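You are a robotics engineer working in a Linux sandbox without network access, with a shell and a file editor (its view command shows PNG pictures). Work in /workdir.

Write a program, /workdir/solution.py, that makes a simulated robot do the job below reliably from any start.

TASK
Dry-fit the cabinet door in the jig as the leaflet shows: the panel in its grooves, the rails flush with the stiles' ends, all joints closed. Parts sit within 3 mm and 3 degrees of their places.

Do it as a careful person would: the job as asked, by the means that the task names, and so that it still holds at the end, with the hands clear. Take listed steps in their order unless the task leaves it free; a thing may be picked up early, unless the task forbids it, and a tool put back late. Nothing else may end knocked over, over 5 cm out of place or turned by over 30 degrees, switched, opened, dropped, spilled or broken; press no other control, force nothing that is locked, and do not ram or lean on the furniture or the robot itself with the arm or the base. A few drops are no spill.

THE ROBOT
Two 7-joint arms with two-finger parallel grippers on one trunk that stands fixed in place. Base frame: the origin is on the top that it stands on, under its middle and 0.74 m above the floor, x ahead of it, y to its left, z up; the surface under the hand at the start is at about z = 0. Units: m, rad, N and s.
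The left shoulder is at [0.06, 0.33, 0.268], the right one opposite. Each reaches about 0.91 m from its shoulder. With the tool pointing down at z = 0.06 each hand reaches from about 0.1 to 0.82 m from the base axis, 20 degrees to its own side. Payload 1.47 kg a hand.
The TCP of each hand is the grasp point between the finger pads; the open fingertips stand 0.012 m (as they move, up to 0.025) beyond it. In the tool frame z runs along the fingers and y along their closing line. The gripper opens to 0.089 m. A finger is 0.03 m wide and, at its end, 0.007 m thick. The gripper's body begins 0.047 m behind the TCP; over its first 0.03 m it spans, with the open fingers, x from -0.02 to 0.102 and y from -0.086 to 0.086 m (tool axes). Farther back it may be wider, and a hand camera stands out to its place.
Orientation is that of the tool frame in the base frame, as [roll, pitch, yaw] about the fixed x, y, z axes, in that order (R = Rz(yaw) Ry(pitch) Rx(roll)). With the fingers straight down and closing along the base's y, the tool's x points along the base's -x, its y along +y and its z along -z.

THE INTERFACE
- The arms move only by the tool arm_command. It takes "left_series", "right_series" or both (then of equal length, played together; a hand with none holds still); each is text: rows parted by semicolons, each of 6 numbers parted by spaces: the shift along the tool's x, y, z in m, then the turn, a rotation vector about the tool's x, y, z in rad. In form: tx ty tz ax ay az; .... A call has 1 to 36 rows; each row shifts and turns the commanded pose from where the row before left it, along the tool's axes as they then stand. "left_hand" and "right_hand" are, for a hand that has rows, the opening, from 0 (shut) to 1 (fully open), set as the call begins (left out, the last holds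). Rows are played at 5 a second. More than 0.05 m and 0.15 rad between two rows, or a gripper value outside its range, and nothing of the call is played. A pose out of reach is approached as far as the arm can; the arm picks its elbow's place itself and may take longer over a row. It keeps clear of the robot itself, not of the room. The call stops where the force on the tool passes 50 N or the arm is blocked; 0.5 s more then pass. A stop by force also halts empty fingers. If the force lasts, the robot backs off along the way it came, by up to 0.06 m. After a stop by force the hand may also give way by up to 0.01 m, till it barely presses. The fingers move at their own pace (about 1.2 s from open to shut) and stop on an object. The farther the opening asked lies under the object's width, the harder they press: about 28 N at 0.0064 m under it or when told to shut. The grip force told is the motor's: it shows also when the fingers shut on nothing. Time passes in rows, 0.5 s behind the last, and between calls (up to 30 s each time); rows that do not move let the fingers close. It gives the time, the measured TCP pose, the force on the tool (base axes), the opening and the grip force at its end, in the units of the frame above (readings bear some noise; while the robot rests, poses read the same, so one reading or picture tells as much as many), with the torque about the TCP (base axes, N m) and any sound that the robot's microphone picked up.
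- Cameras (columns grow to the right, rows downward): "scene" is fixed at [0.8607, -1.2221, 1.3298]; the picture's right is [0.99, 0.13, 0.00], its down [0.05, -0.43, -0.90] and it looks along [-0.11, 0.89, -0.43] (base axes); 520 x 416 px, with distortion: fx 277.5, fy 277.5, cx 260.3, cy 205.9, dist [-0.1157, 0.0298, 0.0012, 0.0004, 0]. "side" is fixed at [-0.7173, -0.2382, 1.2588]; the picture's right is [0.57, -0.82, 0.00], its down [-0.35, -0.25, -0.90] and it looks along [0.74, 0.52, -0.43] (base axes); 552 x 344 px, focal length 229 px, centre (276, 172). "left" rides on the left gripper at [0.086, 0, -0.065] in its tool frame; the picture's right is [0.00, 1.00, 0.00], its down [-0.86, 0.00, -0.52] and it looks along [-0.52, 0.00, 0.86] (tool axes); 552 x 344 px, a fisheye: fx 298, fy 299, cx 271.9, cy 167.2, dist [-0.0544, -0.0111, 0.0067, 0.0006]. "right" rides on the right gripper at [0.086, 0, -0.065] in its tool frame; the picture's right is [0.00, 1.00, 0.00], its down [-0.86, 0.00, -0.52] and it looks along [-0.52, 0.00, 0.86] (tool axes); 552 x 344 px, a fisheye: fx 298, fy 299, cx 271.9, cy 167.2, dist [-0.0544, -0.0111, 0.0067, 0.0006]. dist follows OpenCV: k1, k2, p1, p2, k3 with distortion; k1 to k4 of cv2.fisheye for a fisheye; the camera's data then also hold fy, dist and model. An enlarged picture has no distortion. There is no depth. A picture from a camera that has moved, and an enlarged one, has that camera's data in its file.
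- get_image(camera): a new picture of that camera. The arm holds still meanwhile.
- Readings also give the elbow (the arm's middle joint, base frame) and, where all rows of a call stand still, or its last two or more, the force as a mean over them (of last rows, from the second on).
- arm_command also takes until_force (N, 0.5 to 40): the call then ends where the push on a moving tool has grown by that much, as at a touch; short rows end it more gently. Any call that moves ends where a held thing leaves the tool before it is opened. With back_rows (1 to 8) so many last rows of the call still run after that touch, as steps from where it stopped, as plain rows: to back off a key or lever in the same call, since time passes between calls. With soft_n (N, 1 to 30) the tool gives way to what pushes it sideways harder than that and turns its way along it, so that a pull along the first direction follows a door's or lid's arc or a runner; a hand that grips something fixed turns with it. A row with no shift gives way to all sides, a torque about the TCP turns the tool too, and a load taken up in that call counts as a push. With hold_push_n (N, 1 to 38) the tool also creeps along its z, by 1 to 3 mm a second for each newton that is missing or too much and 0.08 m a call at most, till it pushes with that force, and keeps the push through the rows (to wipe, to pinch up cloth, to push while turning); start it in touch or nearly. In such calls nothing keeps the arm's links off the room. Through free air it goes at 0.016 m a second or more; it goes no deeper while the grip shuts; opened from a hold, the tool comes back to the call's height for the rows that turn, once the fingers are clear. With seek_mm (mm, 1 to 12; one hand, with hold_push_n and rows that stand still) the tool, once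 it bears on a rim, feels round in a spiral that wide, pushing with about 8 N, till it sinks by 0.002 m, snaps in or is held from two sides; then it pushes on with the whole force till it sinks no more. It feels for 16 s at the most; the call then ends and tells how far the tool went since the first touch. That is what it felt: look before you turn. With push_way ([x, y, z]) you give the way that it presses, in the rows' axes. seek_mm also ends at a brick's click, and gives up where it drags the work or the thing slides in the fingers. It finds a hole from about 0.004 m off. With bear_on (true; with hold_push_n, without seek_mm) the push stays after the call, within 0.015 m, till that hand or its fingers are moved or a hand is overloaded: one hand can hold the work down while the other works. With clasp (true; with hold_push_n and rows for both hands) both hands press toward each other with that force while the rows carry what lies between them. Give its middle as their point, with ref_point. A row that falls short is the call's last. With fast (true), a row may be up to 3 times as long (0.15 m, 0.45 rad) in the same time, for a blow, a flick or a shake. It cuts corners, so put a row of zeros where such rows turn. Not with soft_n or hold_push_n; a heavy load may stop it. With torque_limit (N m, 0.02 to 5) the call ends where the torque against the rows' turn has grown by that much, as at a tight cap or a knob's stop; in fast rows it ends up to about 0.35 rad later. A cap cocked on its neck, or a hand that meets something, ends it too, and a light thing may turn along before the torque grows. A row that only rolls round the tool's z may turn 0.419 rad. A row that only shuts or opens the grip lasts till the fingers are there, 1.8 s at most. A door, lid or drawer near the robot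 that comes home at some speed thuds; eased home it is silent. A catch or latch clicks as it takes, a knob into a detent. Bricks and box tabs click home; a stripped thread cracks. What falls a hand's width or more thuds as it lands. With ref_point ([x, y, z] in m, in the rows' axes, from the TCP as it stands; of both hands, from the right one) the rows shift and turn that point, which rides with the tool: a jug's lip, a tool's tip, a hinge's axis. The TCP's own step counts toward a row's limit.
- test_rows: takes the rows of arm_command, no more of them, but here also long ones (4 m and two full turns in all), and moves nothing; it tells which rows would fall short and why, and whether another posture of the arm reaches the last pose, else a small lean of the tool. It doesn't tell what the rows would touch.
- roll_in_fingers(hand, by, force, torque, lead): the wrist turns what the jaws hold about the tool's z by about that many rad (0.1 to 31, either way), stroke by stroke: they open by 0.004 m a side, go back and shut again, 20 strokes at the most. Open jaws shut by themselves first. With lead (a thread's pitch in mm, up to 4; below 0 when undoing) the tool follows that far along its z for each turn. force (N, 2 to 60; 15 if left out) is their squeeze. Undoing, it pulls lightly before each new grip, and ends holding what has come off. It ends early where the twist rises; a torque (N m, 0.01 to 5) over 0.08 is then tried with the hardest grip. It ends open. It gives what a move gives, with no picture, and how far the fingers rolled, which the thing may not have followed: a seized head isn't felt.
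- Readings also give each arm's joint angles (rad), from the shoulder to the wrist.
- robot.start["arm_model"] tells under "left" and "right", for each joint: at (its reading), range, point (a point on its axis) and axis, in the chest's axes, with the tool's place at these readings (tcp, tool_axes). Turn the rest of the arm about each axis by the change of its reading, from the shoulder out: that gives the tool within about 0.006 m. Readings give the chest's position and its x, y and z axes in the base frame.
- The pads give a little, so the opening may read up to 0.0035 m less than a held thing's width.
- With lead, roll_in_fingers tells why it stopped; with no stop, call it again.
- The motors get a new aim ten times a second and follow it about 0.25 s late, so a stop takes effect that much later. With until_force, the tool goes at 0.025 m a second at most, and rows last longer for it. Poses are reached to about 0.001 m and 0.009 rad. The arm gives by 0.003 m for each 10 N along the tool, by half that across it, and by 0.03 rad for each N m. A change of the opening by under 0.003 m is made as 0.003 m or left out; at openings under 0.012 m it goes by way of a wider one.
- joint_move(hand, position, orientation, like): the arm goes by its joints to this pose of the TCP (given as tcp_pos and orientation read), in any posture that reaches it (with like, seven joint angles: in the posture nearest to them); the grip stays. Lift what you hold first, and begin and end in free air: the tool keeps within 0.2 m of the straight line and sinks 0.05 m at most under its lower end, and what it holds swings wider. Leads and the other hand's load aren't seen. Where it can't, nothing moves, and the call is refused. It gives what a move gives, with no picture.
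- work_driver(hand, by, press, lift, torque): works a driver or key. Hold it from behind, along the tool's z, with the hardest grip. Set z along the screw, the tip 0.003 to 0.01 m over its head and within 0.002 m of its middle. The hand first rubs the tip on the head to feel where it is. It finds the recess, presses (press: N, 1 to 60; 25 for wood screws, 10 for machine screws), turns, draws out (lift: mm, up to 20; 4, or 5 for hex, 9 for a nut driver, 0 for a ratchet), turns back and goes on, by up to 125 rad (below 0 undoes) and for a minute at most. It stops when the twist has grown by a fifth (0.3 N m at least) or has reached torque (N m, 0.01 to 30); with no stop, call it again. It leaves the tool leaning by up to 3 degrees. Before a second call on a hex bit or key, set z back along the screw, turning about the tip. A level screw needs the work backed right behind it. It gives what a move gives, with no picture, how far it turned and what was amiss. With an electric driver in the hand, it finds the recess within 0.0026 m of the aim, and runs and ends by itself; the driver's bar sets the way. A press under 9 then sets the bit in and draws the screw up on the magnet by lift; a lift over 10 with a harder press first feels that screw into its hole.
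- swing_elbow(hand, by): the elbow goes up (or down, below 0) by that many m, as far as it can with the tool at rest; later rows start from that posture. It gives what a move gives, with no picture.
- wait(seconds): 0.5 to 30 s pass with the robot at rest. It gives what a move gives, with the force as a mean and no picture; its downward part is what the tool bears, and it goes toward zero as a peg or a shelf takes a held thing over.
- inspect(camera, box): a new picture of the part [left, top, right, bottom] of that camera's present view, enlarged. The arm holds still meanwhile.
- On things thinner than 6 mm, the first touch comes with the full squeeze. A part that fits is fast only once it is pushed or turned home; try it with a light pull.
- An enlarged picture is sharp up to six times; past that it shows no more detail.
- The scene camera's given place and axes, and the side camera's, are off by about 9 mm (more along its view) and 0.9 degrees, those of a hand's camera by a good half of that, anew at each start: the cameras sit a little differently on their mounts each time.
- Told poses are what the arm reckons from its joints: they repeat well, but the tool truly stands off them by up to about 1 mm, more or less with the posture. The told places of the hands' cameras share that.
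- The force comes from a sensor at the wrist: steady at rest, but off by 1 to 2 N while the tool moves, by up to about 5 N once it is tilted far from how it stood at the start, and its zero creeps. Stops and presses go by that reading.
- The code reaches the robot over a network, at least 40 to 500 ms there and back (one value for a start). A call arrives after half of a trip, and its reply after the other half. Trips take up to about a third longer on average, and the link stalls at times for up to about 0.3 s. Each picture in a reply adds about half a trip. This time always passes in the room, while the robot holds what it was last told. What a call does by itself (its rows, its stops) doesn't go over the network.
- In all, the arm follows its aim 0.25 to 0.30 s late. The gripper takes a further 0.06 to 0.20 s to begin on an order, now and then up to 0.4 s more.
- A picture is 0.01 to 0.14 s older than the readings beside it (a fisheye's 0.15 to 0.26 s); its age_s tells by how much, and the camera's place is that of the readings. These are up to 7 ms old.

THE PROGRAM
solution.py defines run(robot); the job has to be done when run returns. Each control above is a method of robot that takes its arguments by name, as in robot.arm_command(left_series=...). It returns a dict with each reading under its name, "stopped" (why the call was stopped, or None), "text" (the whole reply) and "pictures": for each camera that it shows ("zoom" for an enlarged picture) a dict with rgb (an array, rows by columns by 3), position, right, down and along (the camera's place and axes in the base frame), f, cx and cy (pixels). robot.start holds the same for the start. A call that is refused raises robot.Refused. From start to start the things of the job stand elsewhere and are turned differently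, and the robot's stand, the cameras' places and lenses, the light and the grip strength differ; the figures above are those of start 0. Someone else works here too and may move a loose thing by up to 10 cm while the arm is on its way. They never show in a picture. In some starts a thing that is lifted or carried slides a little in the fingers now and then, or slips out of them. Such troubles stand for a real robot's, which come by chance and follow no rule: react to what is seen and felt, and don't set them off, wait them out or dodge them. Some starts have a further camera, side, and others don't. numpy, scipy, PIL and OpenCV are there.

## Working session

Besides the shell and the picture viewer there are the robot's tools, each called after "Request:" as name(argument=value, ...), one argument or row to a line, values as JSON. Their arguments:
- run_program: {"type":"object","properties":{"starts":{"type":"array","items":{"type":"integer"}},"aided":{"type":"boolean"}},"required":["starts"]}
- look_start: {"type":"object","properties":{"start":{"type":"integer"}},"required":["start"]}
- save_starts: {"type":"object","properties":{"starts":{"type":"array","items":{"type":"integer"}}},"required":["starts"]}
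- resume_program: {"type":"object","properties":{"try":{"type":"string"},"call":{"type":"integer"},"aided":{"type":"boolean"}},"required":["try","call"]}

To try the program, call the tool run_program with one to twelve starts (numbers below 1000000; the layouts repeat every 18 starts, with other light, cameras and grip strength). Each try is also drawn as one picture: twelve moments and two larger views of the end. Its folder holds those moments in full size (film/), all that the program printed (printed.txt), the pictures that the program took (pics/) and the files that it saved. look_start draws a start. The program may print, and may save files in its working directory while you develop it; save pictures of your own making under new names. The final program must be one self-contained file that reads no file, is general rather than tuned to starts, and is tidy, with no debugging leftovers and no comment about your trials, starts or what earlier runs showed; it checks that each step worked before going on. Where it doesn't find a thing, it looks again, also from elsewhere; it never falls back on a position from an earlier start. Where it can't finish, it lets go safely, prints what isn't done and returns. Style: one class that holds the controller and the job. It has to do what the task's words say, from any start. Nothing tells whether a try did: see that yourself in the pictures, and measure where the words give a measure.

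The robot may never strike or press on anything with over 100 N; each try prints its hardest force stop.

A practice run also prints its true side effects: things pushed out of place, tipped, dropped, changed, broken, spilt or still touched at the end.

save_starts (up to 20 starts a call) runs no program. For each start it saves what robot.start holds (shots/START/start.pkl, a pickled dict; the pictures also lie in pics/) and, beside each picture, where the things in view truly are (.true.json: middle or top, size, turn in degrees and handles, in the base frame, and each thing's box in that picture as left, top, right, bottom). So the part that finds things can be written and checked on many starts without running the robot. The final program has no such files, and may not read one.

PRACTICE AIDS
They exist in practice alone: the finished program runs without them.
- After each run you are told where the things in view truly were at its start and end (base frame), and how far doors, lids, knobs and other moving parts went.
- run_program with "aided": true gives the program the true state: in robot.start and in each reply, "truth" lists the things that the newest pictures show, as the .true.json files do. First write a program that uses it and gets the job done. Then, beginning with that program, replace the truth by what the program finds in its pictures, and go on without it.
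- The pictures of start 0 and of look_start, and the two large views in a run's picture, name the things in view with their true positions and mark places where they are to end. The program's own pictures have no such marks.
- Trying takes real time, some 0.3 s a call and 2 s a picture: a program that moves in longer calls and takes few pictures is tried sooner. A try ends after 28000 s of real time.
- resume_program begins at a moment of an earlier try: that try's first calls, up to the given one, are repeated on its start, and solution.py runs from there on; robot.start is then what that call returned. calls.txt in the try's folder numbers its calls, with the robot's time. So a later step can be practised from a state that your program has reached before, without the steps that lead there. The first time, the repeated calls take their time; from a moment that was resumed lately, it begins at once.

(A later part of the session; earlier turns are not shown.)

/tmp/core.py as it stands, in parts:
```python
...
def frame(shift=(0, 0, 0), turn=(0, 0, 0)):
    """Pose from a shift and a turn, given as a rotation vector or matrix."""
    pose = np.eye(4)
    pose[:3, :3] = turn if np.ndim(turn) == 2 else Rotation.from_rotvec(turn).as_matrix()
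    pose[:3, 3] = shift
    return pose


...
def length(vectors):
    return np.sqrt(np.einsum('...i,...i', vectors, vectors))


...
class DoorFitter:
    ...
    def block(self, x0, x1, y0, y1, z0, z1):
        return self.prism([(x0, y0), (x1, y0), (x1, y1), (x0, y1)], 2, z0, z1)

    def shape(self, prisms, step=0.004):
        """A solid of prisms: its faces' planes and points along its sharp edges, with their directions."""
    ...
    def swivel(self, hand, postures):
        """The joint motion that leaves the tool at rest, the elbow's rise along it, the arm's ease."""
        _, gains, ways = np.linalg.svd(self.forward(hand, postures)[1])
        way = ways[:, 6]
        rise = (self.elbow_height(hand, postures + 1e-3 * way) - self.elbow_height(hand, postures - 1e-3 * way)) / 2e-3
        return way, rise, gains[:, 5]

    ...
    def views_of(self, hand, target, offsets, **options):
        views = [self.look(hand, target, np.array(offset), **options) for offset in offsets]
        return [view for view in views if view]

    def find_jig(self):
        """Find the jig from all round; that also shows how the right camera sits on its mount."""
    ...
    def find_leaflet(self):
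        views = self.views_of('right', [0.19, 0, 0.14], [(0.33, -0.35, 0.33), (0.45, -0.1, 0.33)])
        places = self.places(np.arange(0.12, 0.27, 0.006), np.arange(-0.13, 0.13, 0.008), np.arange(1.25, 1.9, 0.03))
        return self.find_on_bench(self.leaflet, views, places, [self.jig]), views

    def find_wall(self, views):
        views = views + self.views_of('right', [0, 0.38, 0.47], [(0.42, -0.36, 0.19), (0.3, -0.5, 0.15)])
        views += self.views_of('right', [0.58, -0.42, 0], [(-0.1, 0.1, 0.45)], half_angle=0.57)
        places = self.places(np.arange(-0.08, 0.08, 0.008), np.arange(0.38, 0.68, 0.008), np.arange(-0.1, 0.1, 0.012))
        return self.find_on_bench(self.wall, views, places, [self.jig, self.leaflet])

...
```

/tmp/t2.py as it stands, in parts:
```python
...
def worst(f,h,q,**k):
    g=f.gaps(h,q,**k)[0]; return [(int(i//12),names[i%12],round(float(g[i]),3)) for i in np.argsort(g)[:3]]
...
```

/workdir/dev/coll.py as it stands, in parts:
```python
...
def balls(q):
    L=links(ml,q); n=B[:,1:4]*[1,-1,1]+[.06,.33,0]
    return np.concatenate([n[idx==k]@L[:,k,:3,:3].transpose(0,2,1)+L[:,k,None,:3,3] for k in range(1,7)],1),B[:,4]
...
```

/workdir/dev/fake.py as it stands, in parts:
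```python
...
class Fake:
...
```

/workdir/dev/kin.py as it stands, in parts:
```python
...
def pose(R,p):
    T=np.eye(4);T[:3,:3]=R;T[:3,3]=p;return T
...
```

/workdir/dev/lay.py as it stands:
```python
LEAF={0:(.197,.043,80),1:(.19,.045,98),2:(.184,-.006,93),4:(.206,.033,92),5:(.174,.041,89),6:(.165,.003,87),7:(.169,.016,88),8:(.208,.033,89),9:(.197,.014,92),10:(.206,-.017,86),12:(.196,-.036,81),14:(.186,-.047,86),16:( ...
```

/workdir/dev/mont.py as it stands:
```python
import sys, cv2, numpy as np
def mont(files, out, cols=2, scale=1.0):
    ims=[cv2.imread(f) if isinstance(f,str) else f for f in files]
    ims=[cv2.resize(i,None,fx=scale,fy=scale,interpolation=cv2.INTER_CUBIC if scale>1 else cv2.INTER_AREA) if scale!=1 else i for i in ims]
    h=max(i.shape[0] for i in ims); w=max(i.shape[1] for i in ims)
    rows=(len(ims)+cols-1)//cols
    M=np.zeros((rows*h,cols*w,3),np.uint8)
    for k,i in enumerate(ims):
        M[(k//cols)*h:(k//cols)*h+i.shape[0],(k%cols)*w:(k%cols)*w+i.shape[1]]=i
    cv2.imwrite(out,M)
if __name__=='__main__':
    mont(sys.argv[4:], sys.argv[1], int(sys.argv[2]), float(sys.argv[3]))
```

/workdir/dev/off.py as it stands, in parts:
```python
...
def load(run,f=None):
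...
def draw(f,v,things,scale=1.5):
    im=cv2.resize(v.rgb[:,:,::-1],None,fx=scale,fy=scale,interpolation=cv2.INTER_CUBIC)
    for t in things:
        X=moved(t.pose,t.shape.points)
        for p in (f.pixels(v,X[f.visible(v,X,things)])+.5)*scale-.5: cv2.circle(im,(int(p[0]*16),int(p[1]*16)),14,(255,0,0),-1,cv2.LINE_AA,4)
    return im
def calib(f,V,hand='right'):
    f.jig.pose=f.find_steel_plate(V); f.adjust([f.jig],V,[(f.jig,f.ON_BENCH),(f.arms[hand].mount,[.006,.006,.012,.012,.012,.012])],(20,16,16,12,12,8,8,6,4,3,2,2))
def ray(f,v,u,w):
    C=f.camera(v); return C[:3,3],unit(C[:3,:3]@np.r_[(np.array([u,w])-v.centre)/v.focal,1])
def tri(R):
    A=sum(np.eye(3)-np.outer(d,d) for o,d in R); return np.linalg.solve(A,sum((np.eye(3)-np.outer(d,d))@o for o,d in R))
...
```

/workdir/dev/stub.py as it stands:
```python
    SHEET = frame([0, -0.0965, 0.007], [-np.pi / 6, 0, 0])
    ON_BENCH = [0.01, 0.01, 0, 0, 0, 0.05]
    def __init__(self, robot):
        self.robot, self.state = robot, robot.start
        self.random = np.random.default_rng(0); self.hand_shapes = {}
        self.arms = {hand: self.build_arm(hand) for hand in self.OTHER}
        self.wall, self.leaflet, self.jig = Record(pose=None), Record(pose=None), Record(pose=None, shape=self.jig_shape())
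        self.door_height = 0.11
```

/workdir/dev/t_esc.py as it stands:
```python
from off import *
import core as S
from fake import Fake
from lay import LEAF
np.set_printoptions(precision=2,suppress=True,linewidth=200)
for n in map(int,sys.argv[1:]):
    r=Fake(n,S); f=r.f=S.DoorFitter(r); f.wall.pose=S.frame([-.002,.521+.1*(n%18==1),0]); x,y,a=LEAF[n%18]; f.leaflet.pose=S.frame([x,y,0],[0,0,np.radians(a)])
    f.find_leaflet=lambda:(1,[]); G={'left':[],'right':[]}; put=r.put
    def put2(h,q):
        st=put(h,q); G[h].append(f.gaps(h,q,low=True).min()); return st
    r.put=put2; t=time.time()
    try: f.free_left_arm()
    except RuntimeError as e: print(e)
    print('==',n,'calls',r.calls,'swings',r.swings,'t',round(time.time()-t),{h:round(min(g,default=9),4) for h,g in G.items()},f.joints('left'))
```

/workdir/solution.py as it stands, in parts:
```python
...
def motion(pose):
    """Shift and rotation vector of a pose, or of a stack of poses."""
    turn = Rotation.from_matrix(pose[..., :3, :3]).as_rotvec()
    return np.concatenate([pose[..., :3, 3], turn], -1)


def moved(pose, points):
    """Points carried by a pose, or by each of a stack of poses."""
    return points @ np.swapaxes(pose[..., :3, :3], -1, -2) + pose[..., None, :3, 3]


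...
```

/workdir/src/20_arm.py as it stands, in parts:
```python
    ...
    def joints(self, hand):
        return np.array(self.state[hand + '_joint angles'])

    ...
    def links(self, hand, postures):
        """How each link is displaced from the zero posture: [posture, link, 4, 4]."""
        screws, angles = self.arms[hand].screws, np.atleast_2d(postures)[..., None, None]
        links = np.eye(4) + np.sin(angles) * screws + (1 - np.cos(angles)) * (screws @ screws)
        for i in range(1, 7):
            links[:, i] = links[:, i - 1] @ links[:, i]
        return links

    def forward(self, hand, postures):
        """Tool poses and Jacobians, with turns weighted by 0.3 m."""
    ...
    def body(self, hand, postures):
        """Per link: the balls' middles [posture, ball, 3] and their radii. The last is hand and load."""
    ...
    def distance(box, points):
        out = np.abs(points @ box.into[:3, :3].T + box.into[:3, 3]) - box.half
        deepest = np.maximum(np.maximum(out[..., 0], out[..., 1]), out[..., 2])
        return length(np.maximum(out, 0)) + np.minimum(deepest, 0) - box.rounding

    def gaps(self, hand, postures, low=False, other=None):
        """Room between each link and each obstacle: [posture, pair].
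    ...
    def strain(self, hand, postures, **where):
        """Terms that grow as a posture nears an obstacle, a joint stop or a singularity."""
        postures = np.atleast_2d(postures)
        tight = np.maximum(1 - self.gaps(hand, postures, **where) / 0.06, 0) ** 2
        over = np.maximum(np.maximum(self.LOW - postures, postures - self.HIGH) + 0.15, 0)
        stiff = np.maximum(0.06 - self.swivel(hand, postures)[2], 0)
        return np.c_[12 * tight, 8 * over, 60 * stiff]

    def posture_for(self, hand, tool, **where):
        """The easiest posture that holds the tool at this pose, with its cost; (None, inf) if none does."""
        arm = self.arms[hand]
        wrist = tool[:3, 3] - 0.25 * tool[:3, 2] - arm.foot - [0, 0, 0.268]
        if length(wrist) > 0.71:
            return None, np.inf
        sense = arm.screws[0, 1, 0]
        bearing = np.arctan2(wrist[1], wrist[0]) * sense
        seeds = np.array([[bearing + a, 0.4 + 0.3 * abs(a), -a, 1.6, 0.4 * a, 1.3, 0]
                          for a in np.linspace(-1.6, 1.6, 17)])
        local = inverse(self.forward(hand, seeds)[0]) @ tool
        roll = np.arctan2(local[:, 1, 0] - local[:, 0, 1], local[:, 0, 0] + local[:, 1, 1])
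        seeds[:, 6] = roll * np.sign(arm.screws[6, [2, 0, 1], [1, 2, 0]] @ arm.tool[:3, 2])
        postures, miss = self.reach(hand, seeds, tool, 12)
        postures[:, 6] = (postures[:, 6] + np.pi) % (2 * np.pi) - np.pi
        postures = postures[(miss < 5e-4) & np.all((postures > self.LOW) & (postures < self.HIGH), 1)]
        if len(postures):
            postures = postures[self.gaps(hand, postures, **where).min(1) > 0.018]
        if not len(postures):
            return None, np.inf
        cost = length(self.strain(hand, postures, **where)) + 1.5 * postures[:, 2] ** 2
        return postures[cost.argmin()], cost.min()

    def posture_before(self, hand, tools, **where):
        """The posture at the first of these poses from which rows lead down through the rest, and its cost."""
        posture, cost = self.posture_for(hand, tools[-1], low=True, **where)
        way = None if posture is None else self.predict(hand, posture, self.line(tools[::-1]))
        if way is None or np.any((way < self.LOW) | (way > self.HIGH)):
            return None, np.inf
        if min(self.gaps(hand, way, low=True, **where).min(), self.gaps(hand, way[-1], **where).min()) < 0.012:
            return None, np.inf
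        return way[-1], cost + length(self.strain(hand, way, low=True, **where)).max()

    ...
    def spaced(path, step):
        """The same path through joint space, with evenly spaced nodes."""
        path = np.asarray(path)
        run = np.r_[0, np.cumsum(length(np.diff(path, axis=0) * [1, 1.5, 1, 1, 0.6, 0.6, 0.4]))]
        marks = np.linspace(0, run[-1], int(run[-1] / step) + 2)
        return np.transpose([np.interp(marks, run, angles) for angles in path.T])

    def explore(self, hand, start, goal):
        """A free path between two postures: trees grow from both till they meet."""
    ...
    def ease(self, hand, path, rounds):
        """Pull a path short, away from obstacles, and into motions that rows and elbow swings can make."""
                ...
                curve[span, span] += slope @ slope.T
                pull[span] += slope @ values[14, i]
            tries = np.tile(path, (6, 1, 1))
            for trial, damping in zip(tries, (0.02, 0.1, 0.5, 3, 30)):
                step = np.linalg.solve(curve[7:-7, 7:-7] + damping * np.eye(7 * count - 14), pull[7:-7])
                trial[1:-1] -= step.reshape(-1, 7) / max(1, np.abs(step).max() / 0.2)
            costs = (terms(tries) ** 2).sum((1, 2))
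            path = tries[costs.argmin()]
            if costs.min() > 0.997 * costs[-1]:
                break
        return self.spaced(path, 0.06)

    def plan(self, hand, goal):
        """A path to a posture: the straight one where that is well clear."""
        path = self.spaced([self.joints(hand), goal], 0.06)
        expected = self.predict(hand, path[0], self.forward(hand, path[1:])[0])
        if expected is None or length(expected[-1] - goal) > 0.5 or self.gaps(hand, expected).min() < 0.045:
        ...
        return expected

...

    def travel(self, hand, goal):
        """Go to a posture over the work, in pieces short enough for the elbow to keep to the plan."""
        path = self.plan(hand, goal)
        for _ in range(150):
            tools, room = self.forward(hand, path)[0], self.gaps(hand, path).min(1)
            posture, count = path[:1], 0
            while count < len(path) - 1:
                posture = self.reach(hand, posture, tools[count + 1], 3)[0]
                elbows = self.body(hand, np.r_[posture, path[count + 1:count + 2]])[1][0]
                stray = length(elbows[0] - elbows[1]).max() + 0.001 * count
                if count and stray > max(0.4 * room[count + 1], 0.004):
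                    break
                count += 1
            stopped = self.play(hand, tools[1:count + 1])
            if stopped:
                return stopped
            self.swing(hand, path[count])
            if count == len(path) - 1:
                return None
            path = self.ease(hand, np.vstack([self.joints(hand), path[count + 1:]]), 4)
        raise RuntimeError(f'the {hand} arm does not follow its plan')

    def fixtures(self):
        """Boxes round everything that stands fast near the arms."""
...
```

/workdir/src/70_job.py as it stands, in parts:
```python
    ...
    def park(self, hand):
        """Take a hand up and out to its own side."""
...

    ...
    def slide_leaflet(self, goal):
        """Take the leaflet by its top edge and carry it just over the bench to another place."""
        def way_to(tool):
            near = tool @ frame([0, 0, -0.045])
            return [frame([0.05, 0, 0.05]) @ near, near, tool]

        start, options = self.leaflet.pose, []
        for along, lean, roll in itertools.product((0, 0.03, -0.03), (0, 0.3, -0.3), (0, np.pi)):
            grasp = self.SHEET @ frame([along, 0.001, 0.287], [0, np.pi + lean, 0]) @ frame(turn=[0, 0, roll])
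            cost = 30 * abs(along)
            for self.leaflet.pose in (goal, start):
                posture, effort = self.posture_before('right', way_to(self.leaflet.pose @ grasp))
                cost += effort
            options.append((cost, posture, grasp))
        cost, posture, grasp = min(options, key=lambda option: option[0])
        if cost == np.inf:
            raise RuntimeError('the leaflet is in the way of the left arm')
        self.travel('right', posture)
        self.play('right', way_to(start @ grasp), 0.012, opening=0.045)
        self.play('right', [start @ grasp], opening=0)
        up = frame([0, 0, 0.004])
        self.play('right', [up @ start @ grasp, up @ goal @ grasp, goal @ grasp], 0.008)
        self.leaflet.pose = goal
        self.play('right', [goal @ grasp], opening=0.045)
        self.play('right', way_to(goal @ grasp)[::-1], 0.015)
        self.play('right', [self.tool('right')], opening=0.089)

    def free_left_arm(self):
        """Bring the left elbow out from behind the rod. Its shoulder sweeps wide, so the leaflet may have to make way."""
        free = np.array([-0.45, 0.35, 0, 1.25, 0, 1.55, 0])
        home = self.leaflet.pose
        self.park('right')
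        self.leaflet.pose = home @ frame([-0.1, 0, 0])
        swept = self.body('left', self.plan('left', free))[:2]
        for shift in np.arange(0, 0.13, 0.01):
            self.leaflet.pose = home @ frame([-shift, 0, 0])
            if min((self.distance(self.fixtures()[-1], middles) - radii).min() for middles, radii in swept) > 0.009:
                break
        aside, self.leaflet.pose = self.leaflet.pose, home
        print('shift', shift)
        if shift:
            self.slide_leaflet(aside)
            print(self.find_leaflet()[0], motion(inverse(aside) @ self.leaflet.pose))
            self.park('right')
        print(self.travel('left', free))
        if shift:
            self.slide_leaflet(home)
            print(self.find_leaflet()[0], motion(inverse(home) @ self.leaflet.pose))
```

```bash
cd /workdir && python3 - <<'E'
p='src/70_job.py'; s=open(p).read()
s=s.replace("near = tool @ frame([0, 0, -0.045])","near = tool @ frame([0, 0, -0.031])").replace("0.001, 0.287]","0.001, 0.295]")
a=s.index("    def free_left_arm"); b=s.index("        for shift in np.arange")
s=s[:a]+'''    # Postures that sketch the left arm's way: round the stud, between the rod's tip and the mast, up, and forward.
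    WAY_OUT = np.array([[0.1, -1, -1, 1.65, -0.8, 1.5, 1.4], [-0.4, -0.87, -0.5, 1.27, -1, 1.55, 1.1],
                        [-0.85, -1.1, -0.2, 1.35, -0.2, 1.9, 0.9], [-1.24, -1.2, 0.1, 1.8, -0.2, 1.2, 0.6],
                        [-1.7, -1.25, 0.6, 1.6, -0.3, 1, 0.4], [-1.7, -0.7, 0.75, 1.9, 0, 1.4, 0.3],
                        [-1.5, -0.15, 0.5, 1.9, -0.2, 1.45, 0.2], [-0.45, 0.35, 0, 1.25, 0, 1.55, 0]])

    def way_out(self):
        """Join the sketched way where that is easiest, and fit it to the room as measured."""
        now = self.joints('left')
        room = [self.gaps('left', self.spaced([now, posture], 0.1)).min() for posture in self.WAY_OUT]
        rest = self.WAY_OUT[np.argmax(np.minimum(room, 0) + 1e-4 * np.arange(len(room))):]
        return self.ease('left', np.vstack([self.explore('left', now, rest[0]), rest[1:]]), 80)

    def free_left_arm(self):
        """Bring the left elbow out from behind the rod. Its shoulder sweeps wide, so the leaflet may have to make way."""
        home = self.leaflet.pose
        self.park('right')
        self.leaflet.pose = home @ frame([-0.1, 0, 0])
        swept = self.body('left', self.way_out())[:2]
'''+s[b:].replace("print(self.travel('left', free))","path = self.way_out(); print(len(path), self.gaps('left', path[2:]).min(), self.follow('left', path))")
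open(p,'w').write(s)
p='src/20_arm.py'; s=open(p).read()
a=s.index('    def travel'); b=s.index('        for _ in range(150)')
s=s[:a]+'''    def travel(self, hand, goal):
        return self.follow(hand, self.plan(hand, goal))

    def follow(self, hand, path):
        """Go along a path of postures, in pieces short enough for the elbow to keep to it."""
'''+s[b:]
open(p,'w').write(s)
E
(dev/py dev/t_esc.py 5 6 7 9 0 1 4 14 2>&1 | grep -v "^1 ") & (dev/py dev/t_esc.py 2 45 60 63 10 12 16 17 2>&1 | grep -v "^1 "); wait
cat > /tmp/t1.py <<'E'
from off import *
f,V=load('016_start14'); calib(f,V[:4])
s=1/.8
for a,b in (((1000-884,345),(1424-1326,349)),((1062-884,340),(1487-1326,340)),((1068-884,385),(1496-1326,385)),((1087-884,388),(1520-1326,385)),((1081-884,332),(1515-1326,333))):
    print(tri([ray(f,V[11],a[0]*s,a[1]*s),ray(f,V[12],b[0]*s,b[1]*s)]))
E
dev/py /tmp/t1.py
```

```text
shift 0.03
121 0.005932470829207313 None
the right arm does not follow its plan
== 2 calls 228 swings 23 t 12 {'left': np.float64(0.0137), 'right': np.float64(0.0283)} [-0.45  0.35  0.    1.25 -0.    1.55  0.  ]
shift 0.05
121 0.005976133504208055 None
== 45 calls 73 swings 17 t 9 {'left': np.float64(0.0127), 'right': np.float64(0.0283)} [-0.48  0.35  0.04  1.25 -0.01  1.55  0.01]
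shift 0.05
the leaflet is in the way of the left arm
== 60 calls 2 swings 0 t 2 {'left': 9, 'right': np.float64(0.039)} [ 0.21 -0.97 -0.26  2.63 -0.21  1.47 -3.06]
shift 0.05
122 0.005908000782723636 None
== 63 calls 74 swings 17 t 10 {'left': np.float64(0.0135), 'right': np.float64(0.0283)} [-0.47  0.35  0.03  1.25 -0.01  1.55  0.01]
shift 0.0
111 0.006171901816212237 None
== 10 calls 38 swings 16 t 4 {'left': np.float64(0.0132), 'right': np.float64(0.107)} [-0.45  0.35 -0.    1.25  0.    1.55 -0.  ]
shift 0.0
the left arm does not follow its plan
== 12 calls 151 swings 6 t 15 {'left': np.float64(0.0126), 'right': np.float64(0.0806)} [-0.7  -1.12 -0.1   1.53 -0.17  1.74  1.42]
shift 0.0
89 0.015436200195053935 None
== 16 calls 7 swings 0 t 3 {'left': np.float64(0.0155), 'right': np.float64(0.0548)} [-0.5   0.35  0.07  1.25 -0.02  1.55  0.01]
shift 0.08
98 0.005990670994405978 None
the right arm does not follow its plan
== 17 calls 201 swings 22 t 10 {'left': np.float64(0.0135), 'right': np.float64(0.0283)} [-0.46  0.35  0.02  1.25 -0.01  1.55  0.  ]
shift 0.09
118 0.0061961614336968965 None
== 5 calls 46 swings 13 t 8 {'left': np.float64(0.0113), 'right': np.float64(0.0212)} [-0.53  0.35  0.11  1.25 -0.04  1.55  0.02]
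shift 0.05
the leaflet is in the way of the left arm
== 6 calls 1 swings 0 t 1 {'left': 9, 'right': np.float64(0.0969)} [ 0.49 -0.92 -1.47  1.76 -0.92  1.53  2.28]
shift 0.06
157 0.0060948182548000406 None
== 7 calls 56 swings 22 t 9 {'left': np.float64(0.0127), 'right': np.float64(0.013)} [-0.44  0.35 -0.01  1.25  0.    1.55 -0.  ]
shift 0.05
121 0.006001239074140536 None
== 9 calls 78 swings 17 t 10 {'left': np.float64(0.014), 'right': np.float64(0.0282)} [-0.54  0.35  0.12  1.25 -0.04  1.55  0.02]
shift 0.07
the left arm does not follow its plan
== 0 calls 165 swings 4 t 17 {'left': np.float64(0.0252), 'right': np.float64(0.0282)} [-0.62 -1.04  0.11  1.74 -0.08  1.7   1.65]
shift 0.06
102 0.007324606322651316 None
the right arm does not follow its plan
== 1 calls 200 swings 17 t 12 {'left': np.float64(0.0105), 'right': np.float64(0.0282)} [-0.51  0.35  0.08  1.25 -0.03  1.55  0.02]
shift 0.06
the left arm does not follow its plan
== 4 calls 164 swings 1 t 18 {'left': np.float64(0.0259), 'right': np.float64(0.0284)} [-0.38 -0.92 -0.2   2.26 -0.03  1.25  2.38]
shift 0.0
91 0.015409973287987776 None
== 14 calls 12 swings 5 t 3 {'left': np.float64(0.0153), 'right': np.float64(0.107)} [-0.46  0.35  0.01  1.25 -0.    1.55  0.  ]
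[-0.099   0.2498  0.668 ]
[-0.0731  0.2375  0.5713]
[-0.1016  0.1704  0.5654]
[-0.0957  0.1609  0.5338]
[-0.0851  0.2577  0.5285]
```

```bash
cd /workdir && cat > /tmp/t3.py <<'E'
from off import *
import core as S
from fake import Fake
from lay import LEAF
sys.path.insert(0,'/tmp'); from t2 import worst
np.set_printoptions(precision=2,suppress=True,linewidth=200)
n=int(sys.argv[1]); H=sys.argv[2]; lo=int(sys.argv[3])
r=Fake(n,S); f=r.f=S.DoorFitter(r); f.wall.pose=S.frame([-.002,.521+.1*(n%18==1),0]); x,y,a=LEAF[n%18]; f.leaflet.pose=S.frame([x,y,0],[0,0,np.radians(a)])
f.find_leaflet=lambda:(1,[]); e=f.ease
def ease(h,p,k):
    o=e(h,p,k)
    if h==H and k==4 and lo<=r.calls<lo+4:
        print(r.calls,len(p),len(o),p[0],p[1],o[1],o[3],worst(f,h,o[0])[:2],f.swivel(h,o[:1])[1:])
        if r.calls==lo+3: print(o[::5][:12]); sys.exit()
    return o
f.ease=ease; f.free_left_arm()
E
dev/py /tmp/t3.py 4 left 100; dev/py /tmp/t3.py 17 right 120
```

```text
shift 0.06
1 [ 0.  0.  0.  0.  0. -0.]
100 92 93 [-0.38 -0.92 -0.2   2.26 -0.03  1.25  2.38] [-0.48 -0.9  -0.16  2.27  0.04  1.24  2.32] [-0.43 -0.91 -0.18  2.26  0.01  1.24  2.35] [-0.51 -0.92 -0.15  2.23  0.03  1.23  2.26] [(3, 'stud', 0.034), (2, 'rod', 0.065)] (array([-0.02]), array([0.14]))
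101 92 93 [-0.38 -0.92 -0.2   2.26 -0.03  1.25  2.38] [-0.48 -0.9  -0.16  2.27  0.04  1.24  2.32] [-0.43 -0.91 -0.18  2.26  0.01  1.24  2.35] [-0.51 -0.92 -0.15  2.23  0.03  1.23  2.26] [(3, 'stud', 0.034), (2, 'rod', 0.065)] (array([-0.02]), array([0.14]))
102 92 93 [-0.38 -0.92 -0.2   2.26 -0.03  1.25  2.38] [-0.48 -0.9  -0.16  2.27  0.04  1.24  2.32] [-0.43 -0.91 -0.18  2.26  0.01  1.24  2.35] [-0.51 -0.92 -0.15  2.23  0.03  1.23  2.26] [(3, 'stud', 0.034), (2, 'rod', 0.065)] (array([-0.02]), array([0.14]))
103 92 93 [-0.38 -0.92 -0.2   2.26 -0.03  1.25  2.38] [-0.48 -0.9  -0.16  2.27  0.04  1.24  2.32] [-0.43 -0.91 -0.18  2.26  0.01  1.24  2.35] [-0.51 -0.92 -0.15  2.23  0.03  1.23  2.26] [(3, 'stud', 0.034), (2, 'rod', 0.065)] (array([-0.02]), array([0.14]))
[[-0.38 -0.92 -0.2   2.26 -0.03  1.25  2.38]
 [-0.57 -0.96 -0.12  2.17  0.01  1.19  2.15]
 [-0.71 -1.05 -0.04  2.04 -0.13  1.12  1.86]
 [-0.81 -1.13  0.15  2.   -0.3   1.17  1.56]
 [-0.91 -1.16  0.28  1.92 -0.33  1.25  1.08]
 [-1.13 -1.2   0.26  1.78 -0.33  1.2   0.83]
 [-1.39 -1.27  0.33  1.72 -0.31  1.19  0.8 ]
 [-1.64 -1.25  0.47  1.67 -0.34  1.18  0.71]
 [-1.77 -1.11  0.58  1.68 -0.35  1.2   0.57]
 [-1.79 -0.92  0.6   1.73 -0.29  1.27  0.49]
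 [-1.76 -0.73  0.56  1.78 -0.23  1.37  0.41]
 [-1.73 -0.55  0.47  1.8  -0.17  1.42  0.31]]
shift 0.08
1 [0. 0. 0. 0. 0. 0.]
98 0.005990670994405978 NoneTraceback (most recent call last):
  File "/tmp/t3.py", line 16, in <module>
    f.ease=ease; f.free_left_arm()
                 ~~~~~~~~~~~~~~~^^
  File "/tmp/core.py", line 811, in free_left_arm
    self.slide_leaflet(home)
    ~~~~~~~~~~~~~~~~~~^^^^^^
  File "/tmp/core.py", line 770, in slide_leaflet
    self.travel('right', posture)
    ~~~~~~~~~~~^^^^^^^^^^^^^^^^^^
  File "/tmp/core.py", line 465, in travel
    return self.follow(hand, self.plan(hand, goal))
           ~~~~~~~~~~~^^^^^^^^^^^^^^^^^^^^^^^^^^^^^
  File "/tmp/core.py", line 485, in follow
    path = self.ease(hand, np.vstack([self.joints(hand), path[count + 1:]]), 4)
  File "/tmp/t3.py", line 13, in ease
    print(r.calls,len(p),len(o),p[0],p[1],o[1],o[3],worst(f,h,o[0])[:2],f.swivel(h,o[:1])[1:])
                                               ~^^^
IndexError: index 3 is out of bounds for axis 0 with size 3
```

```bash
cd /workdir && python3 - <<'E'
p='src/70_job.py'; s=open(p).read()
s=s.replace("""            near = tool @ frame([0, 0, -0.031])
            return [frame([0.05, 0, 0.05]) @ near, near, tool]""","""            return [frame([0.03, 0, 0.09]) @ tool, frame([-0.006, 0, 0.04]) @ tool, tool]""").replace("0.001, 0.295]","0.001, 0.287]").replace("opening=0.045","opening=0.06")
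s=s.replace("[-1.5, -0.15, 0.5, 1.9, -0.2, 1.45, 0.2]","[-1.6, 0, 0.6, 1.8, -0.2, 1.45, 0.2]")
open(p,'w').write(s)
p='src/20_arm.py'; s=open(p).read()
s=s.replace("if costs.min() > 0.997 * costs[-1]:","if costs.min() > costs[-1] - 0.002:")
s=s.replace('''        for _ in range(150):
            tools''','''        least = 1
        for _ in range(150):
            tools''').replace("if count and stray >","if count >= least and stray >")
s=s.replace('''            path = self.ease(hand, np.vstack([self.joints''','''            least = least + 1 if length(self.joints(hand) - path[0]) < 0.1 else 1
            path = self.ease(hand, np.vstack([self.joints''')
open(p,'w').write(s)
E
(dev/py dev/t_esc.py 5 6 7 9 0 1 4 14 2>&1 | grep -v "^1 ") & (dev/py dev/t_esc.py 2 45 60 63 10 12 16 17 2>&1 | grep -v "^1 "); wait
cat > /tmp/t1.py <<'E'
from off import *
ims=[]
for n in (14,5):
  f,V=load(f'016_start{n}'); calib(f,V[:4])
  L=Record(shape=f.shape([f.block(-420,-300,240,440,520,690)],.004),pose=np.eye(4))
  ims+=[draw(f,V[k],[L],.9) for k in (10,11,12)]
mont(ims,'view/a.png',3,1)
E
dev/py /tmp/t1.py
```

```text
shift 0.04
127 0.008893404182017353 None
== 2 calls 62 swings 22 t 8 {'left': np.float64(0.0138), 'right': np.float64(0.0203)} [-0.48  0.35  0.03  1.25 -0.01  1.55  0.01]
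shift 0.05
127 0.008938800339016166 None
== 45 calls 53 swings 16 t 9 {'left': np.float64(0.013), 'right': np.float64(0.0203)} [-0.46  0.35  0.02  1.25 -0.01  1.55  0.  ]
shift 0.05
113 0.010291819932111146 None
== 60 calls 41 swings 9 t 7 {'left': np.float64(0.0118), 'right': np.float64(0.0203)} [-0.49  0.35  0.05  1.25 -0.02  1.55  0.01]
shift 0.05
128 0.008902759889172187 None
== 63 calls 57 swings 15 t 8 {'left': np.float64(0.0138), 'right': np.float64(0.0203)} [-0.44  0.35 -0.02  1.25  0.01  1.55 -0.  ]
shift 0.01
115 0.00873156315028243 None
== 10 calls 58 swings 17 t 8 {'left': np.float64(0.0143), 'right': np.float64(0.0203)} [-0.5   0.35  0.06  1.25 -0.02  1.55  0.01]
shift 0.0
114 0.008950830392520145 None
== 12 calls 34 swings 15 t 4 {'left': np.float64(0.013), 'right': np.float64(0.0806)} [-0.5   0.35  0.07  1.25 -0.02  1.55  0.01]
shift 0.0
89 0.015436200195053935 None
== 16 calls 7 swings 0 t 3 {'left': np.float64(0.0155), 'right': np.float64(0.0548)} [-0.5   0.35  0.07  1.25 -0.02  1.55  0.01]
shift 0.08
102 0.008952527759792807 None
== 17 calls 60 swings 22 t 8 {'left': np.float64(0.0141), 'right': np.float64(0.0203)} [-0.38  0.35 -0.1   1.25  0.03  1.55 -0.02]
shift 0.09
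117 0.0078032110879259695 None
== 5 calls 46 swings 11 t 7 {'left': np.float64(0.0129), 'right': np.float64(0.0203)} [-0.44  0.35 -0.02  1.25  0.01  1.55 -0.  ]
shift 0.05
129 0.008862165569163895 None
== 6 calls 56 swings 18 t 6 {'left': np.float64(0.013), 'right': np.float64(0.0203)} [-0.44  0.35 -0.01  1.25  0.    1.55 -0.  ]
shift 0.06
158 0.010912659681373515 None
== 7 calls 55 swings 18 t 9 {'left': np.float64(0.0142), 'right': np.float64(0.0204)} [-0.48  0.35  0.04  1.25 -0.01  1.55  0.01]
shift 0.05
127 0.008844712022764913 None
== 9 calls 59 swings 17 t 8 {'left': np.float64(0.013), 'right': np.float64(0.0202)} [-0.5   0.35  0.06  1.25 -0.02  1.55  0.01]
shift 0.07
114 0.008956266926425649 None
== 0 calls 57 swings 16 t 8 {'left': np.float64(0.0142), 'right': np.float64(0.0202)} [-0.44  0.35 -0.02  1.25  0.01  1.55 -0.  ]
shift 0.06
103 0.012236008440808879 None
== 1 calls 50 swings 18 t 8 {'left': np.float64(0.0105), 'right': np.float64(0.0202)} [-0.41  0.35 -0.05  1.25  0.02  1.55 -0.01]
shift 0.07
107 0.0070034915621004015 None
== 4 calls 61 swings 16 t 8 {'left': np.float64(0.0135), 'right': np.float64(0.0204)} [-0.51  0.35  0.09  1.25 -0.03  1.55  0.02]
shift 0.0
91 0.015409973287987776 None
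== 14 calls 12 swings 5 t 3 {'left': np.float64(0.0153), 'right': np.float64(0.107)} [-0.46  0.35  0.01  1.25 -0.    1.55  0.  ]
```

View /workdir/view/a.png

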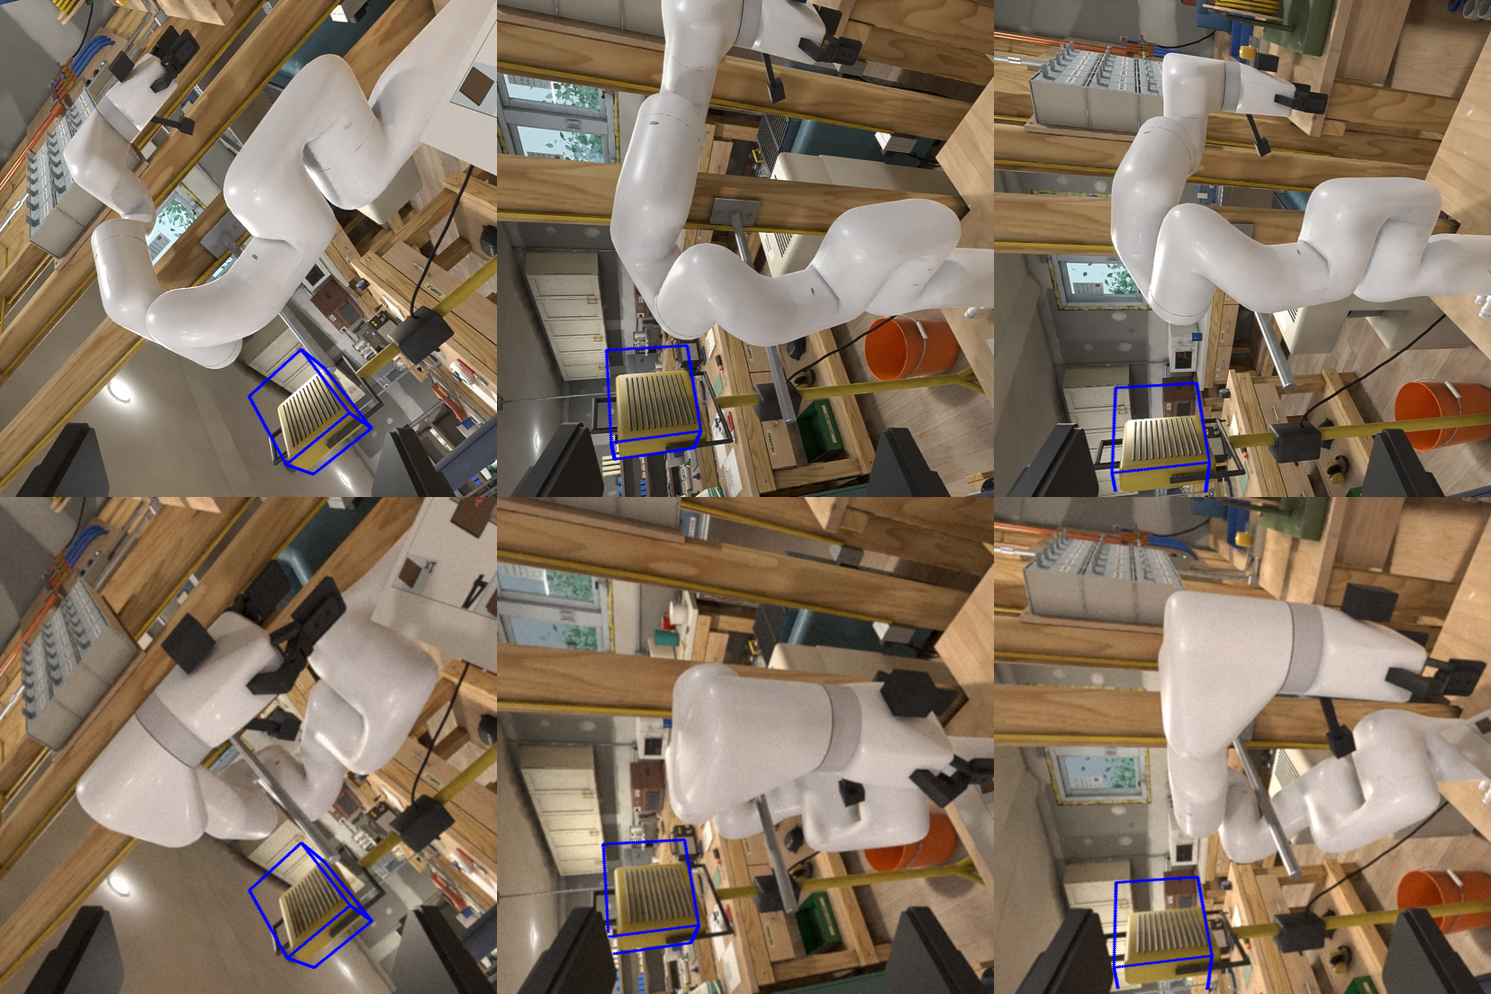

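```bash
cd /workdir && cat > dev/watch.py <<'E'


import pickle, time
np.set_printoptions(precision=4, suppress=True, linewidth=170)
class Watch:
    def __init__(s, r): s.r = r; s.start = r.start; s.Refused = r.Refused; s.pics = []; s.n = 0; s.tag = ''
    def __getattr__(s, n):
        def f(**k):
            o = getattr(s.r, n)(**k); s.n += 1
            for l in o['text'].split('\n'):
                if 'leant' in l or ('stopped' in l and 'until_force' not in k): print('!!', s.n, n, l[:130], o.get('left_joint angles'), o.get('right_joint angles'))
            if n == 'inspect':
                c = dict(o['pictures']['zoom']); c.update(hand=k['camera'], state=s.last, call=s.n, tag=s.tag, truth=o.get('truth')); s.pics.append(c)
            else: s.last = {a: b for a, b in o.items() if a not in ('pictures', 'text')}
            return o
        return f
    def save(s): pickle.dump(s.pics, open('pics.pkl', 'wb')); print('cpu', round(time.process_time()), 'calls', s.n, 'pics', len(s.pics))
E
cat > dev/collect2.py <<'E'
def run(robot):
    w = Watch(robot); f = DoorFitter(w)
    try:
        w.tag = 'jig'; V = f.find_jig(); w.tag = 'leaf'; q, L = f.find_leaflet(); w.tag = 'wall'
        print(round(f.support(f.jig, V), 2), round(q, 2), round(f.find_wall(V + L), 2), motion(f.wall.pose)[[0, 1, 5]])
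        w.tag = 'stiles'; f.views_of('right', [.5, -.25, .03], [(0, -.2, .4), (.2, 0, .4), (0, .22, .4), (-.15, .02, .44)], half_angle=.55)
        w.tag = 'leaf2'; f.free_left_arm(); f.park('right')
        w.tag = 'rails'; f.views_of('left', [.49, .37, .03], [(.05, .22, .4), (.24, 0, .4), (.02, -.22, .4), (-.12, -.05, .44)], half_angle=.55)
        w.tag = 'jigleft'; f.views_of('left', f.jig.pose[:3, 3] + [0, 0, .03], [(-0.14, 0, 0.39), (0.01, -0.12, 0.37), (0.17, 0.03, 0.36), (0.01, 0.23, 0.35)], upright=True)
        f.park('left')
    finally: w.save()
E
cat src/*.py dev/watch.py dev/collect2.py > solution.py
cat > dev/t_fake.py <<'E'
import sys; sys.path.insert(0,'/workdir')
import solution as S, numpy as np, os
from fake import Fake
from lay import LEAF
os.chdir('/tmp')
for n in map(int,sys.argv[1:]):
    r=Fake(n,S); D=S.DoorFitter
    class F(D):
        def __init__(s,w): D.__init__(s,w); r.f=s
        def make_view(s,h,p): return 1
        def find_steel_plate(s,v): return S.frame([.5,.03,0])
        def adjust(s,*a): pass
        def support(s,*a): return 1
        def find_on_bench(s,t,*a):
            x,y,a=LEAF[n%18]; t.pose=S.frame([x,y,0],[0,0,np.radians(a)]) if t is s.leaflet and t.pose is None else S.frame([-.002,.521+.1*(n%18==1),0]) if t is s.wall else t.pose; return 1
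    S.DoorFitter=F; S.run(r); S.DoorFitter=D
E
dev/py dev/t_fake.py 12 0
```

```text
1 1 1 [-0.002  0.521  0.   ]
shift 0.0
114 0.008994485843404395 None
cpu 29 calls 208 pics 21
1 1 1 [-0.002  0.521  0.   ]
shift 0.07
cpu 52 calls 56 pics 14Traceback (most recent call last):
  File "/workdir/dev/t_fake.py", line 16, in <module>
    S.DoorFitter=F; S.run(r); S.DoorFitter=D
                    ~~~~~^^^
  File "/workdir/solution.py", line 837, in run
    w.tag = 'leaf2'; f.free_left_arm(); f.park('right')
                     ~~~~~~~~~~~~~~~^^
  File "/workdir/solution.py", line 808, in free_left_arm
    print(self.find_leaflet()[0], motion(inverse(aside) @ self.leaflet.pose))
          ~~~~~~~~~~~~~~~~~^^
  File "/workdir/solution.py", line 745, in find_leaflet
    views = self.views_of('right', [0.19, 0, 0.14], [(0.33, -0.35, 0.33), (0.45, -0.1, 0.33)])
  File "/workdir/solution.py", line 732, in views_of
    views = [self.look(hand, target, np.array(offset), **options) for offset in offsets]
             ~~~~~~~~~^^^^^^^^^^^^^^^^^^^^^^^^^^^^^^^^^^^^^^^^^^^
  File "/workdir/solution.py", line 546, in look
    self.travel(hand, best)
    ~~~~~~~~~~~^^^^^^^^^^^^
  File "/workdir/solution.py", line 465, in travel
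    return self.follow(hand, self.plan(hand, goal))
                             ~~~~~~~~~^^^^^^^^^^^^
  File "/workdir/solution.py", line 424, in plan
    return self.ease(hand, self.explore(hand, path[0], goal), 80)
                           ~~~~~~~~~~~~^^^^^^^^^^^^^^^^^^^^^
  File "/workdir/solution.py", line 382, in explore
    raise RuntimeError(f'the {hand} arm has no free way')
RuntimeError: the right arm has no free way
```

```bash
cd /workdir && python3 - <<'E'
p='src/20_arm.py'; s=open(p).read()
s=s.replace('''        postures = postures[(miss < 5e-4) & np.all((postures > self.LOW) & (postures < self.HIGH), 1)]
        if len(postures):
            postures = postures[self.gaps(hand, postures, **where).min(1) > 0.018]
''','''        postures = postures[(miss < 5e-4) & self.allowed(hand, postures)]
        if len(postures):
            postures = postures[self.gaps(hand, postures, **where).min(1) > 0.018]
''')
s=s.replace("if way is None or np.any((way < self.LOW) | (way > self.HIGH)):","if way is None or not self.allowed(hand, way).all():")
s=s.replace('''    def posture_for(self''','''    def allowed(self, hand, postures):
        """Which postures are in range, with the left elbow ahead of the rod and no shoulder beyond the leaflet's corner."""
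        turns = np.linspace(self.joints(hand), postures, 7)[1:].reshape(-1, 7)
        shoulder = self.arms[hand].balls[0][:1]
        room = self.distance(self.fixtures()[-1], moved(self.links(hand, turns)[:, 0], shoulder[:, :3])) - shoulder[0, 3]
        return (np.all((postures > self.LOW) & (postures < self.HIGH), 1) & (room.reshape(6, -1).min(0) > 0.003)
                & ((postures[:, 1] > 0.05) | (hand == 'right')))

    def posture_for(self''')
open(p,'w').write(s)
p='src/70_job.py'; s=open(p).read()
s=s.replace("[-0.45, 0.35, 0, 1.25, 0, 1.55, 0]])","[0, 0.4, -0.4, 1.25, 0, 1.55, 0]])")
open(p,'w').write(s)
E
cat src/*.py dev/watch.py dev/collect2.py > solution.py; (dev/py dev/t_fake.py 0 14 1 >/tmp/o1 2>&1) & dev/py dev/t_fake.py 5 6 16; wait; cat /tmp/o1
```

```text
1 1 1 [-0.002  0.521  0.   ]
shift 0.09
1 [0. 0. 0. 0. 0. 0.]
118 0.0053588426694634456 None
1 [0. 0. 0. 0. 0. 0.]
cpu 14 calls 152 pics 25
1 1 1 [-0.002  0.521  0.   ]
shift 0.05
1 [ 0.  0.  0.  0.  0. -0.]
139 0.004872098584461283 None
1 [ 0.  0.  0.  0.  0. -0.]
cpu 33 calls 191 pics 25
1 1 1 [-0.002  0.521  0.   ]
shift 0.0
83 0.013283333317235364 None
cpu 41 calls 102 pics 21
1 1 1 [-0.002  0.521  0.   ]
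shift 0.07
1 [ 0.  0.  0.  0.  0. -0.]
126 0.004400732218277817 None
1 [ 0.  0.  0.  0.  0. -0.]
cpu 18 calls 176 pics 25
1 1 1 [-0.002  0.521  0.   ]
shift 0.0
76 0.009118347608242362 None
cpu 25 calls 87 pics 21
1 1 1 [-0.002  0.621  0.   ]
shift 0.04
1 [0. 0. 0. 0. 0. 0.]
109 0.008381667082876906 None
1 [0. 0. 0. 0. 0. 0.]
cpu 38 calls 153 pics 25
```

```bash
cd /workdir && python3 - <<'E'
p='src/20_arm.py'; s=open(p).read()
s=s.replace('''        tight = np.maximum(1 - self.gaps(hand, postures, **where) / 0.06, 0) ** 2
''','''        gaps = self.gaps(hand, postures, **where)
        tight = np.maximum(1 - gaps / 0.06, 0) ** 2 + 3 * np.maximum(1 - gaps / 0.02, 0) ** 2
''')
open(p,'w').write(s)
E
cat src/*.py dev/watch.py dev/collect2.py > solution.py; (dev/py dev/t_fake.py 0 14 1 >/tmp/o1 2>&1) & dev/py dev/t_fake.py 5 6 16 | grep -v "^1 "; wait; grep -v "^1 " /tmp/o1
```

```text
shift 0.09
119 0.014346621274337688 None
cpu 13 calls 148 pics 25
shift 0.05
141 0.014164751885969114 None
cpu 28 calls 185 pics 25
shift 0.0
80 0.013600211477161835 None
cpu 37 calls 107 pics 21
shift 0.07
125 0.014100015568003728 None
cpu 17 calls 180 pics 25
shift 0.0
57 0.01424336349612642 None
cpu 24 calls 90 pics 21
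shift 0.04
115 0.014096690920954794 None
cpu 37 calls 147 pics 25
```

Request:
run_program(
  starts=[12,0],
  aided=true,
)

```text
start 12: the program ran to its end; ended at 336 s after 198 calls; force stops 0; side effects: none; picture: runs/018_start12/film.png
truly, at the start (base frame, m): door jig middle [0.526, -0.018, 0.055], turned 176.0 degrees; grooved stile middle [0.524, -0.247, 0.038], turned -180.0 degrees; tenoned rail middle [0.567, 0.222, 0.047], turned 179.0 degrees; tenoned rail middle [0.599, 0.528, 0.01], turned -45.0 degrees; thin door panel middle [0.424, 0.409, 0.056], turned 85.0 degrees; grooved stile middle [0.524, -0.317, 0.038], turned -180.0 degrees; leaflet middle [0.196, -0.036, 0.133], turned 81.0 degrees; rail board middle [0.469, 0.405, 0.012], turned 85.0 degrees; stile board middle [0.524, -0.282, 0.011], turned 90.0 degrees
truly, at the end (base frame, m): door jig middle [0.526, -0.018, 0.055], turned 176.0 degrees; grooved stile middle [0.524, -0.247, 0.038], turned -180.0 degrees; tenoned rail middle [0.567, 0.222, 0.047], turned 179.0 degrees; tenoned rail middle [0.599, 0.528, 0.01], turned -45.0 degrees; thin door panel middle [0.424, 0.409, 0.056], turned 85.0 degrees; grooved stile middle [0.524, -0.317, 0.038], turned -180.0 degrees; rail board middle [0.469, 0.405, 0.012], turned 85.0 degrees; stile board middle [0.524, -0.282, 0.011], turned 90.0 degrees
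0.83 0.76 0.62 [-0.0024  0.5176  0.0033]
shift 0.0
!! 86 arm_command the left forearm leant on something, up to 6 N [-0.51, -1.173, -0.047, 1.496, -0.386, 1.775, 1.393] [0.208, -0.379, -0.44, 2.115, -0.161, 1.377, -2.114]
!! 87 arm_command the left forearm leant on something, up to 7 N [-0.515, -1.178, -0.038, 1.494, -0.414, 1.763, 1.36] [0.209, -0.38, -0.44, 2.115, -0.161, 1.377, -2.114]
!! 88 arm_command the left forearm leant on something, up to 6 N [-0.508, -1.178, 0.007, 1.52, -0.483, 1.724, 1.243] [0.208, -0.38, -0.44, 2.115, -0.161, 1.377, -2.114]
119 0.012425036776790233 None
cpu 15 calls 198 pics 21

start 0: the program ran to its end; ended at 458 s after 225 calls; force stops 0; side effects: none; picture: runs/018_start0/film.png
truly, at the start (base frame, m): door jig middle [0.466, 0.02, 0.055], turned -102.0 degrees; grooved stile middle [0.539, -0.248, 0.038], turned -179.0 degrees; tenoned rail middle [0.585, 0.444, 0.047], turned 179.0 degrees; tenoned rail middle [0.362, 0.337, 0.015], turned -174.0 degrees; thin door panel middle [0.43, 0.389, 0.056], turned 86.0 degrees; grooved stile middle [0.518, -0.283, 0.038], turned -180.0 degrees; leaflet middle [0.197, 0.043, 0.133], turned 80.0 degrees; rail board middle [0.475, 0.386, 0.012], turned 86.0 degrees; stile board middle [0.518, -0.248, 0.011], turned 90.0 degrees
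truly, at the end (base frame, m): door jig middle [0.466, 0.02, 0.055], turned -102.0 degrees; grooved stile middle [0.539, -0.248, 0.038], turned -179.0 degrees; tenoned rail middle [0.585, 0.444, 0.047], turned 179.0 degrees; tenoned rail middle [0.362, 0.337, 0.015], turned -174.0 degrees; thin door panel middle [0.43, 0.389, 0.056], turned 86.0 degrees; grooved stile middle [0.518, -0.283, 0.038], turned -180.0 degrees; rail board middle [0.475, 0.386, 0.012], turned 86.0 degrees; stile board middle [0.518, -0.248, 0.011], turned 90.0 degrees
truly, parts that move: work light head turns from 0 (shut) to 60 (open) degrees: 0 at the start, 0 to 0.1 on the way, 0.1 at the end
0.84 0.82 0.76 [-0.0042  0.5175  0.0028]
shift 0.07
0.796446781890774 [ 0.0024 -0.0008  0.      0.      0.      0.0039]
!! 98 arm_command the left forearm leant on something, up to 6 N [-0.602, -1.176, -0.115, 1.517, -0.215, 1.658, 1.517] [0.41, -0.421, -0.595, 2.107, -0.236, 1.391, -2.04]
!! 99 swing_elbow the left forearm leant on something, up to 6 N [-0.602, -1.176, -0.115, 1.517, -0.215, 1.658, 1.517] [0.41, -0.421, -0.595, 2.107, -0.236, 1.391, -2.04]
!! 100 arm_command the left forearm leant on something, up to 9 N [-0.623, -1.196, -0.108, 1.508, -0.283, 1.616, 1.45] [0.41, -0.421, -0.595, 2.107, -0.236, 1.391, -2.04]
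!! 101 swing_elbow the left forearm leant on something, up to 5 N [-0.623, -1.196, -0.106, 1.51, -0.283, 1.614, 1.45] [0.41, -0.421, -0.595, 2.107, -0.236, 1.391, -2.04]
!! 102 arm_command the left forearm leant on something, up to 5 N [-0.623, -1.204, -0.099, 1.518, -0.293, 1.6, 1.433] [0.41, -0.421, -0.595, 2.107, -0.236, 1.391, -2.04]
!! 103 arm_command the left forearm leant on something, up to 6 N [-0.627, -1.197, -0.093, 1.511, -0.307, 1.604, 1.415] [0.41, -0.422, -0.595, 2.107, -0.236, 1.391, -2.04]
121 0.014191113957671642 None
0.800953033363517 [-0.0098 -0.0027  0.      0.     -0.     -0.002 ]
cpu 24 calls 225 pics 25
```

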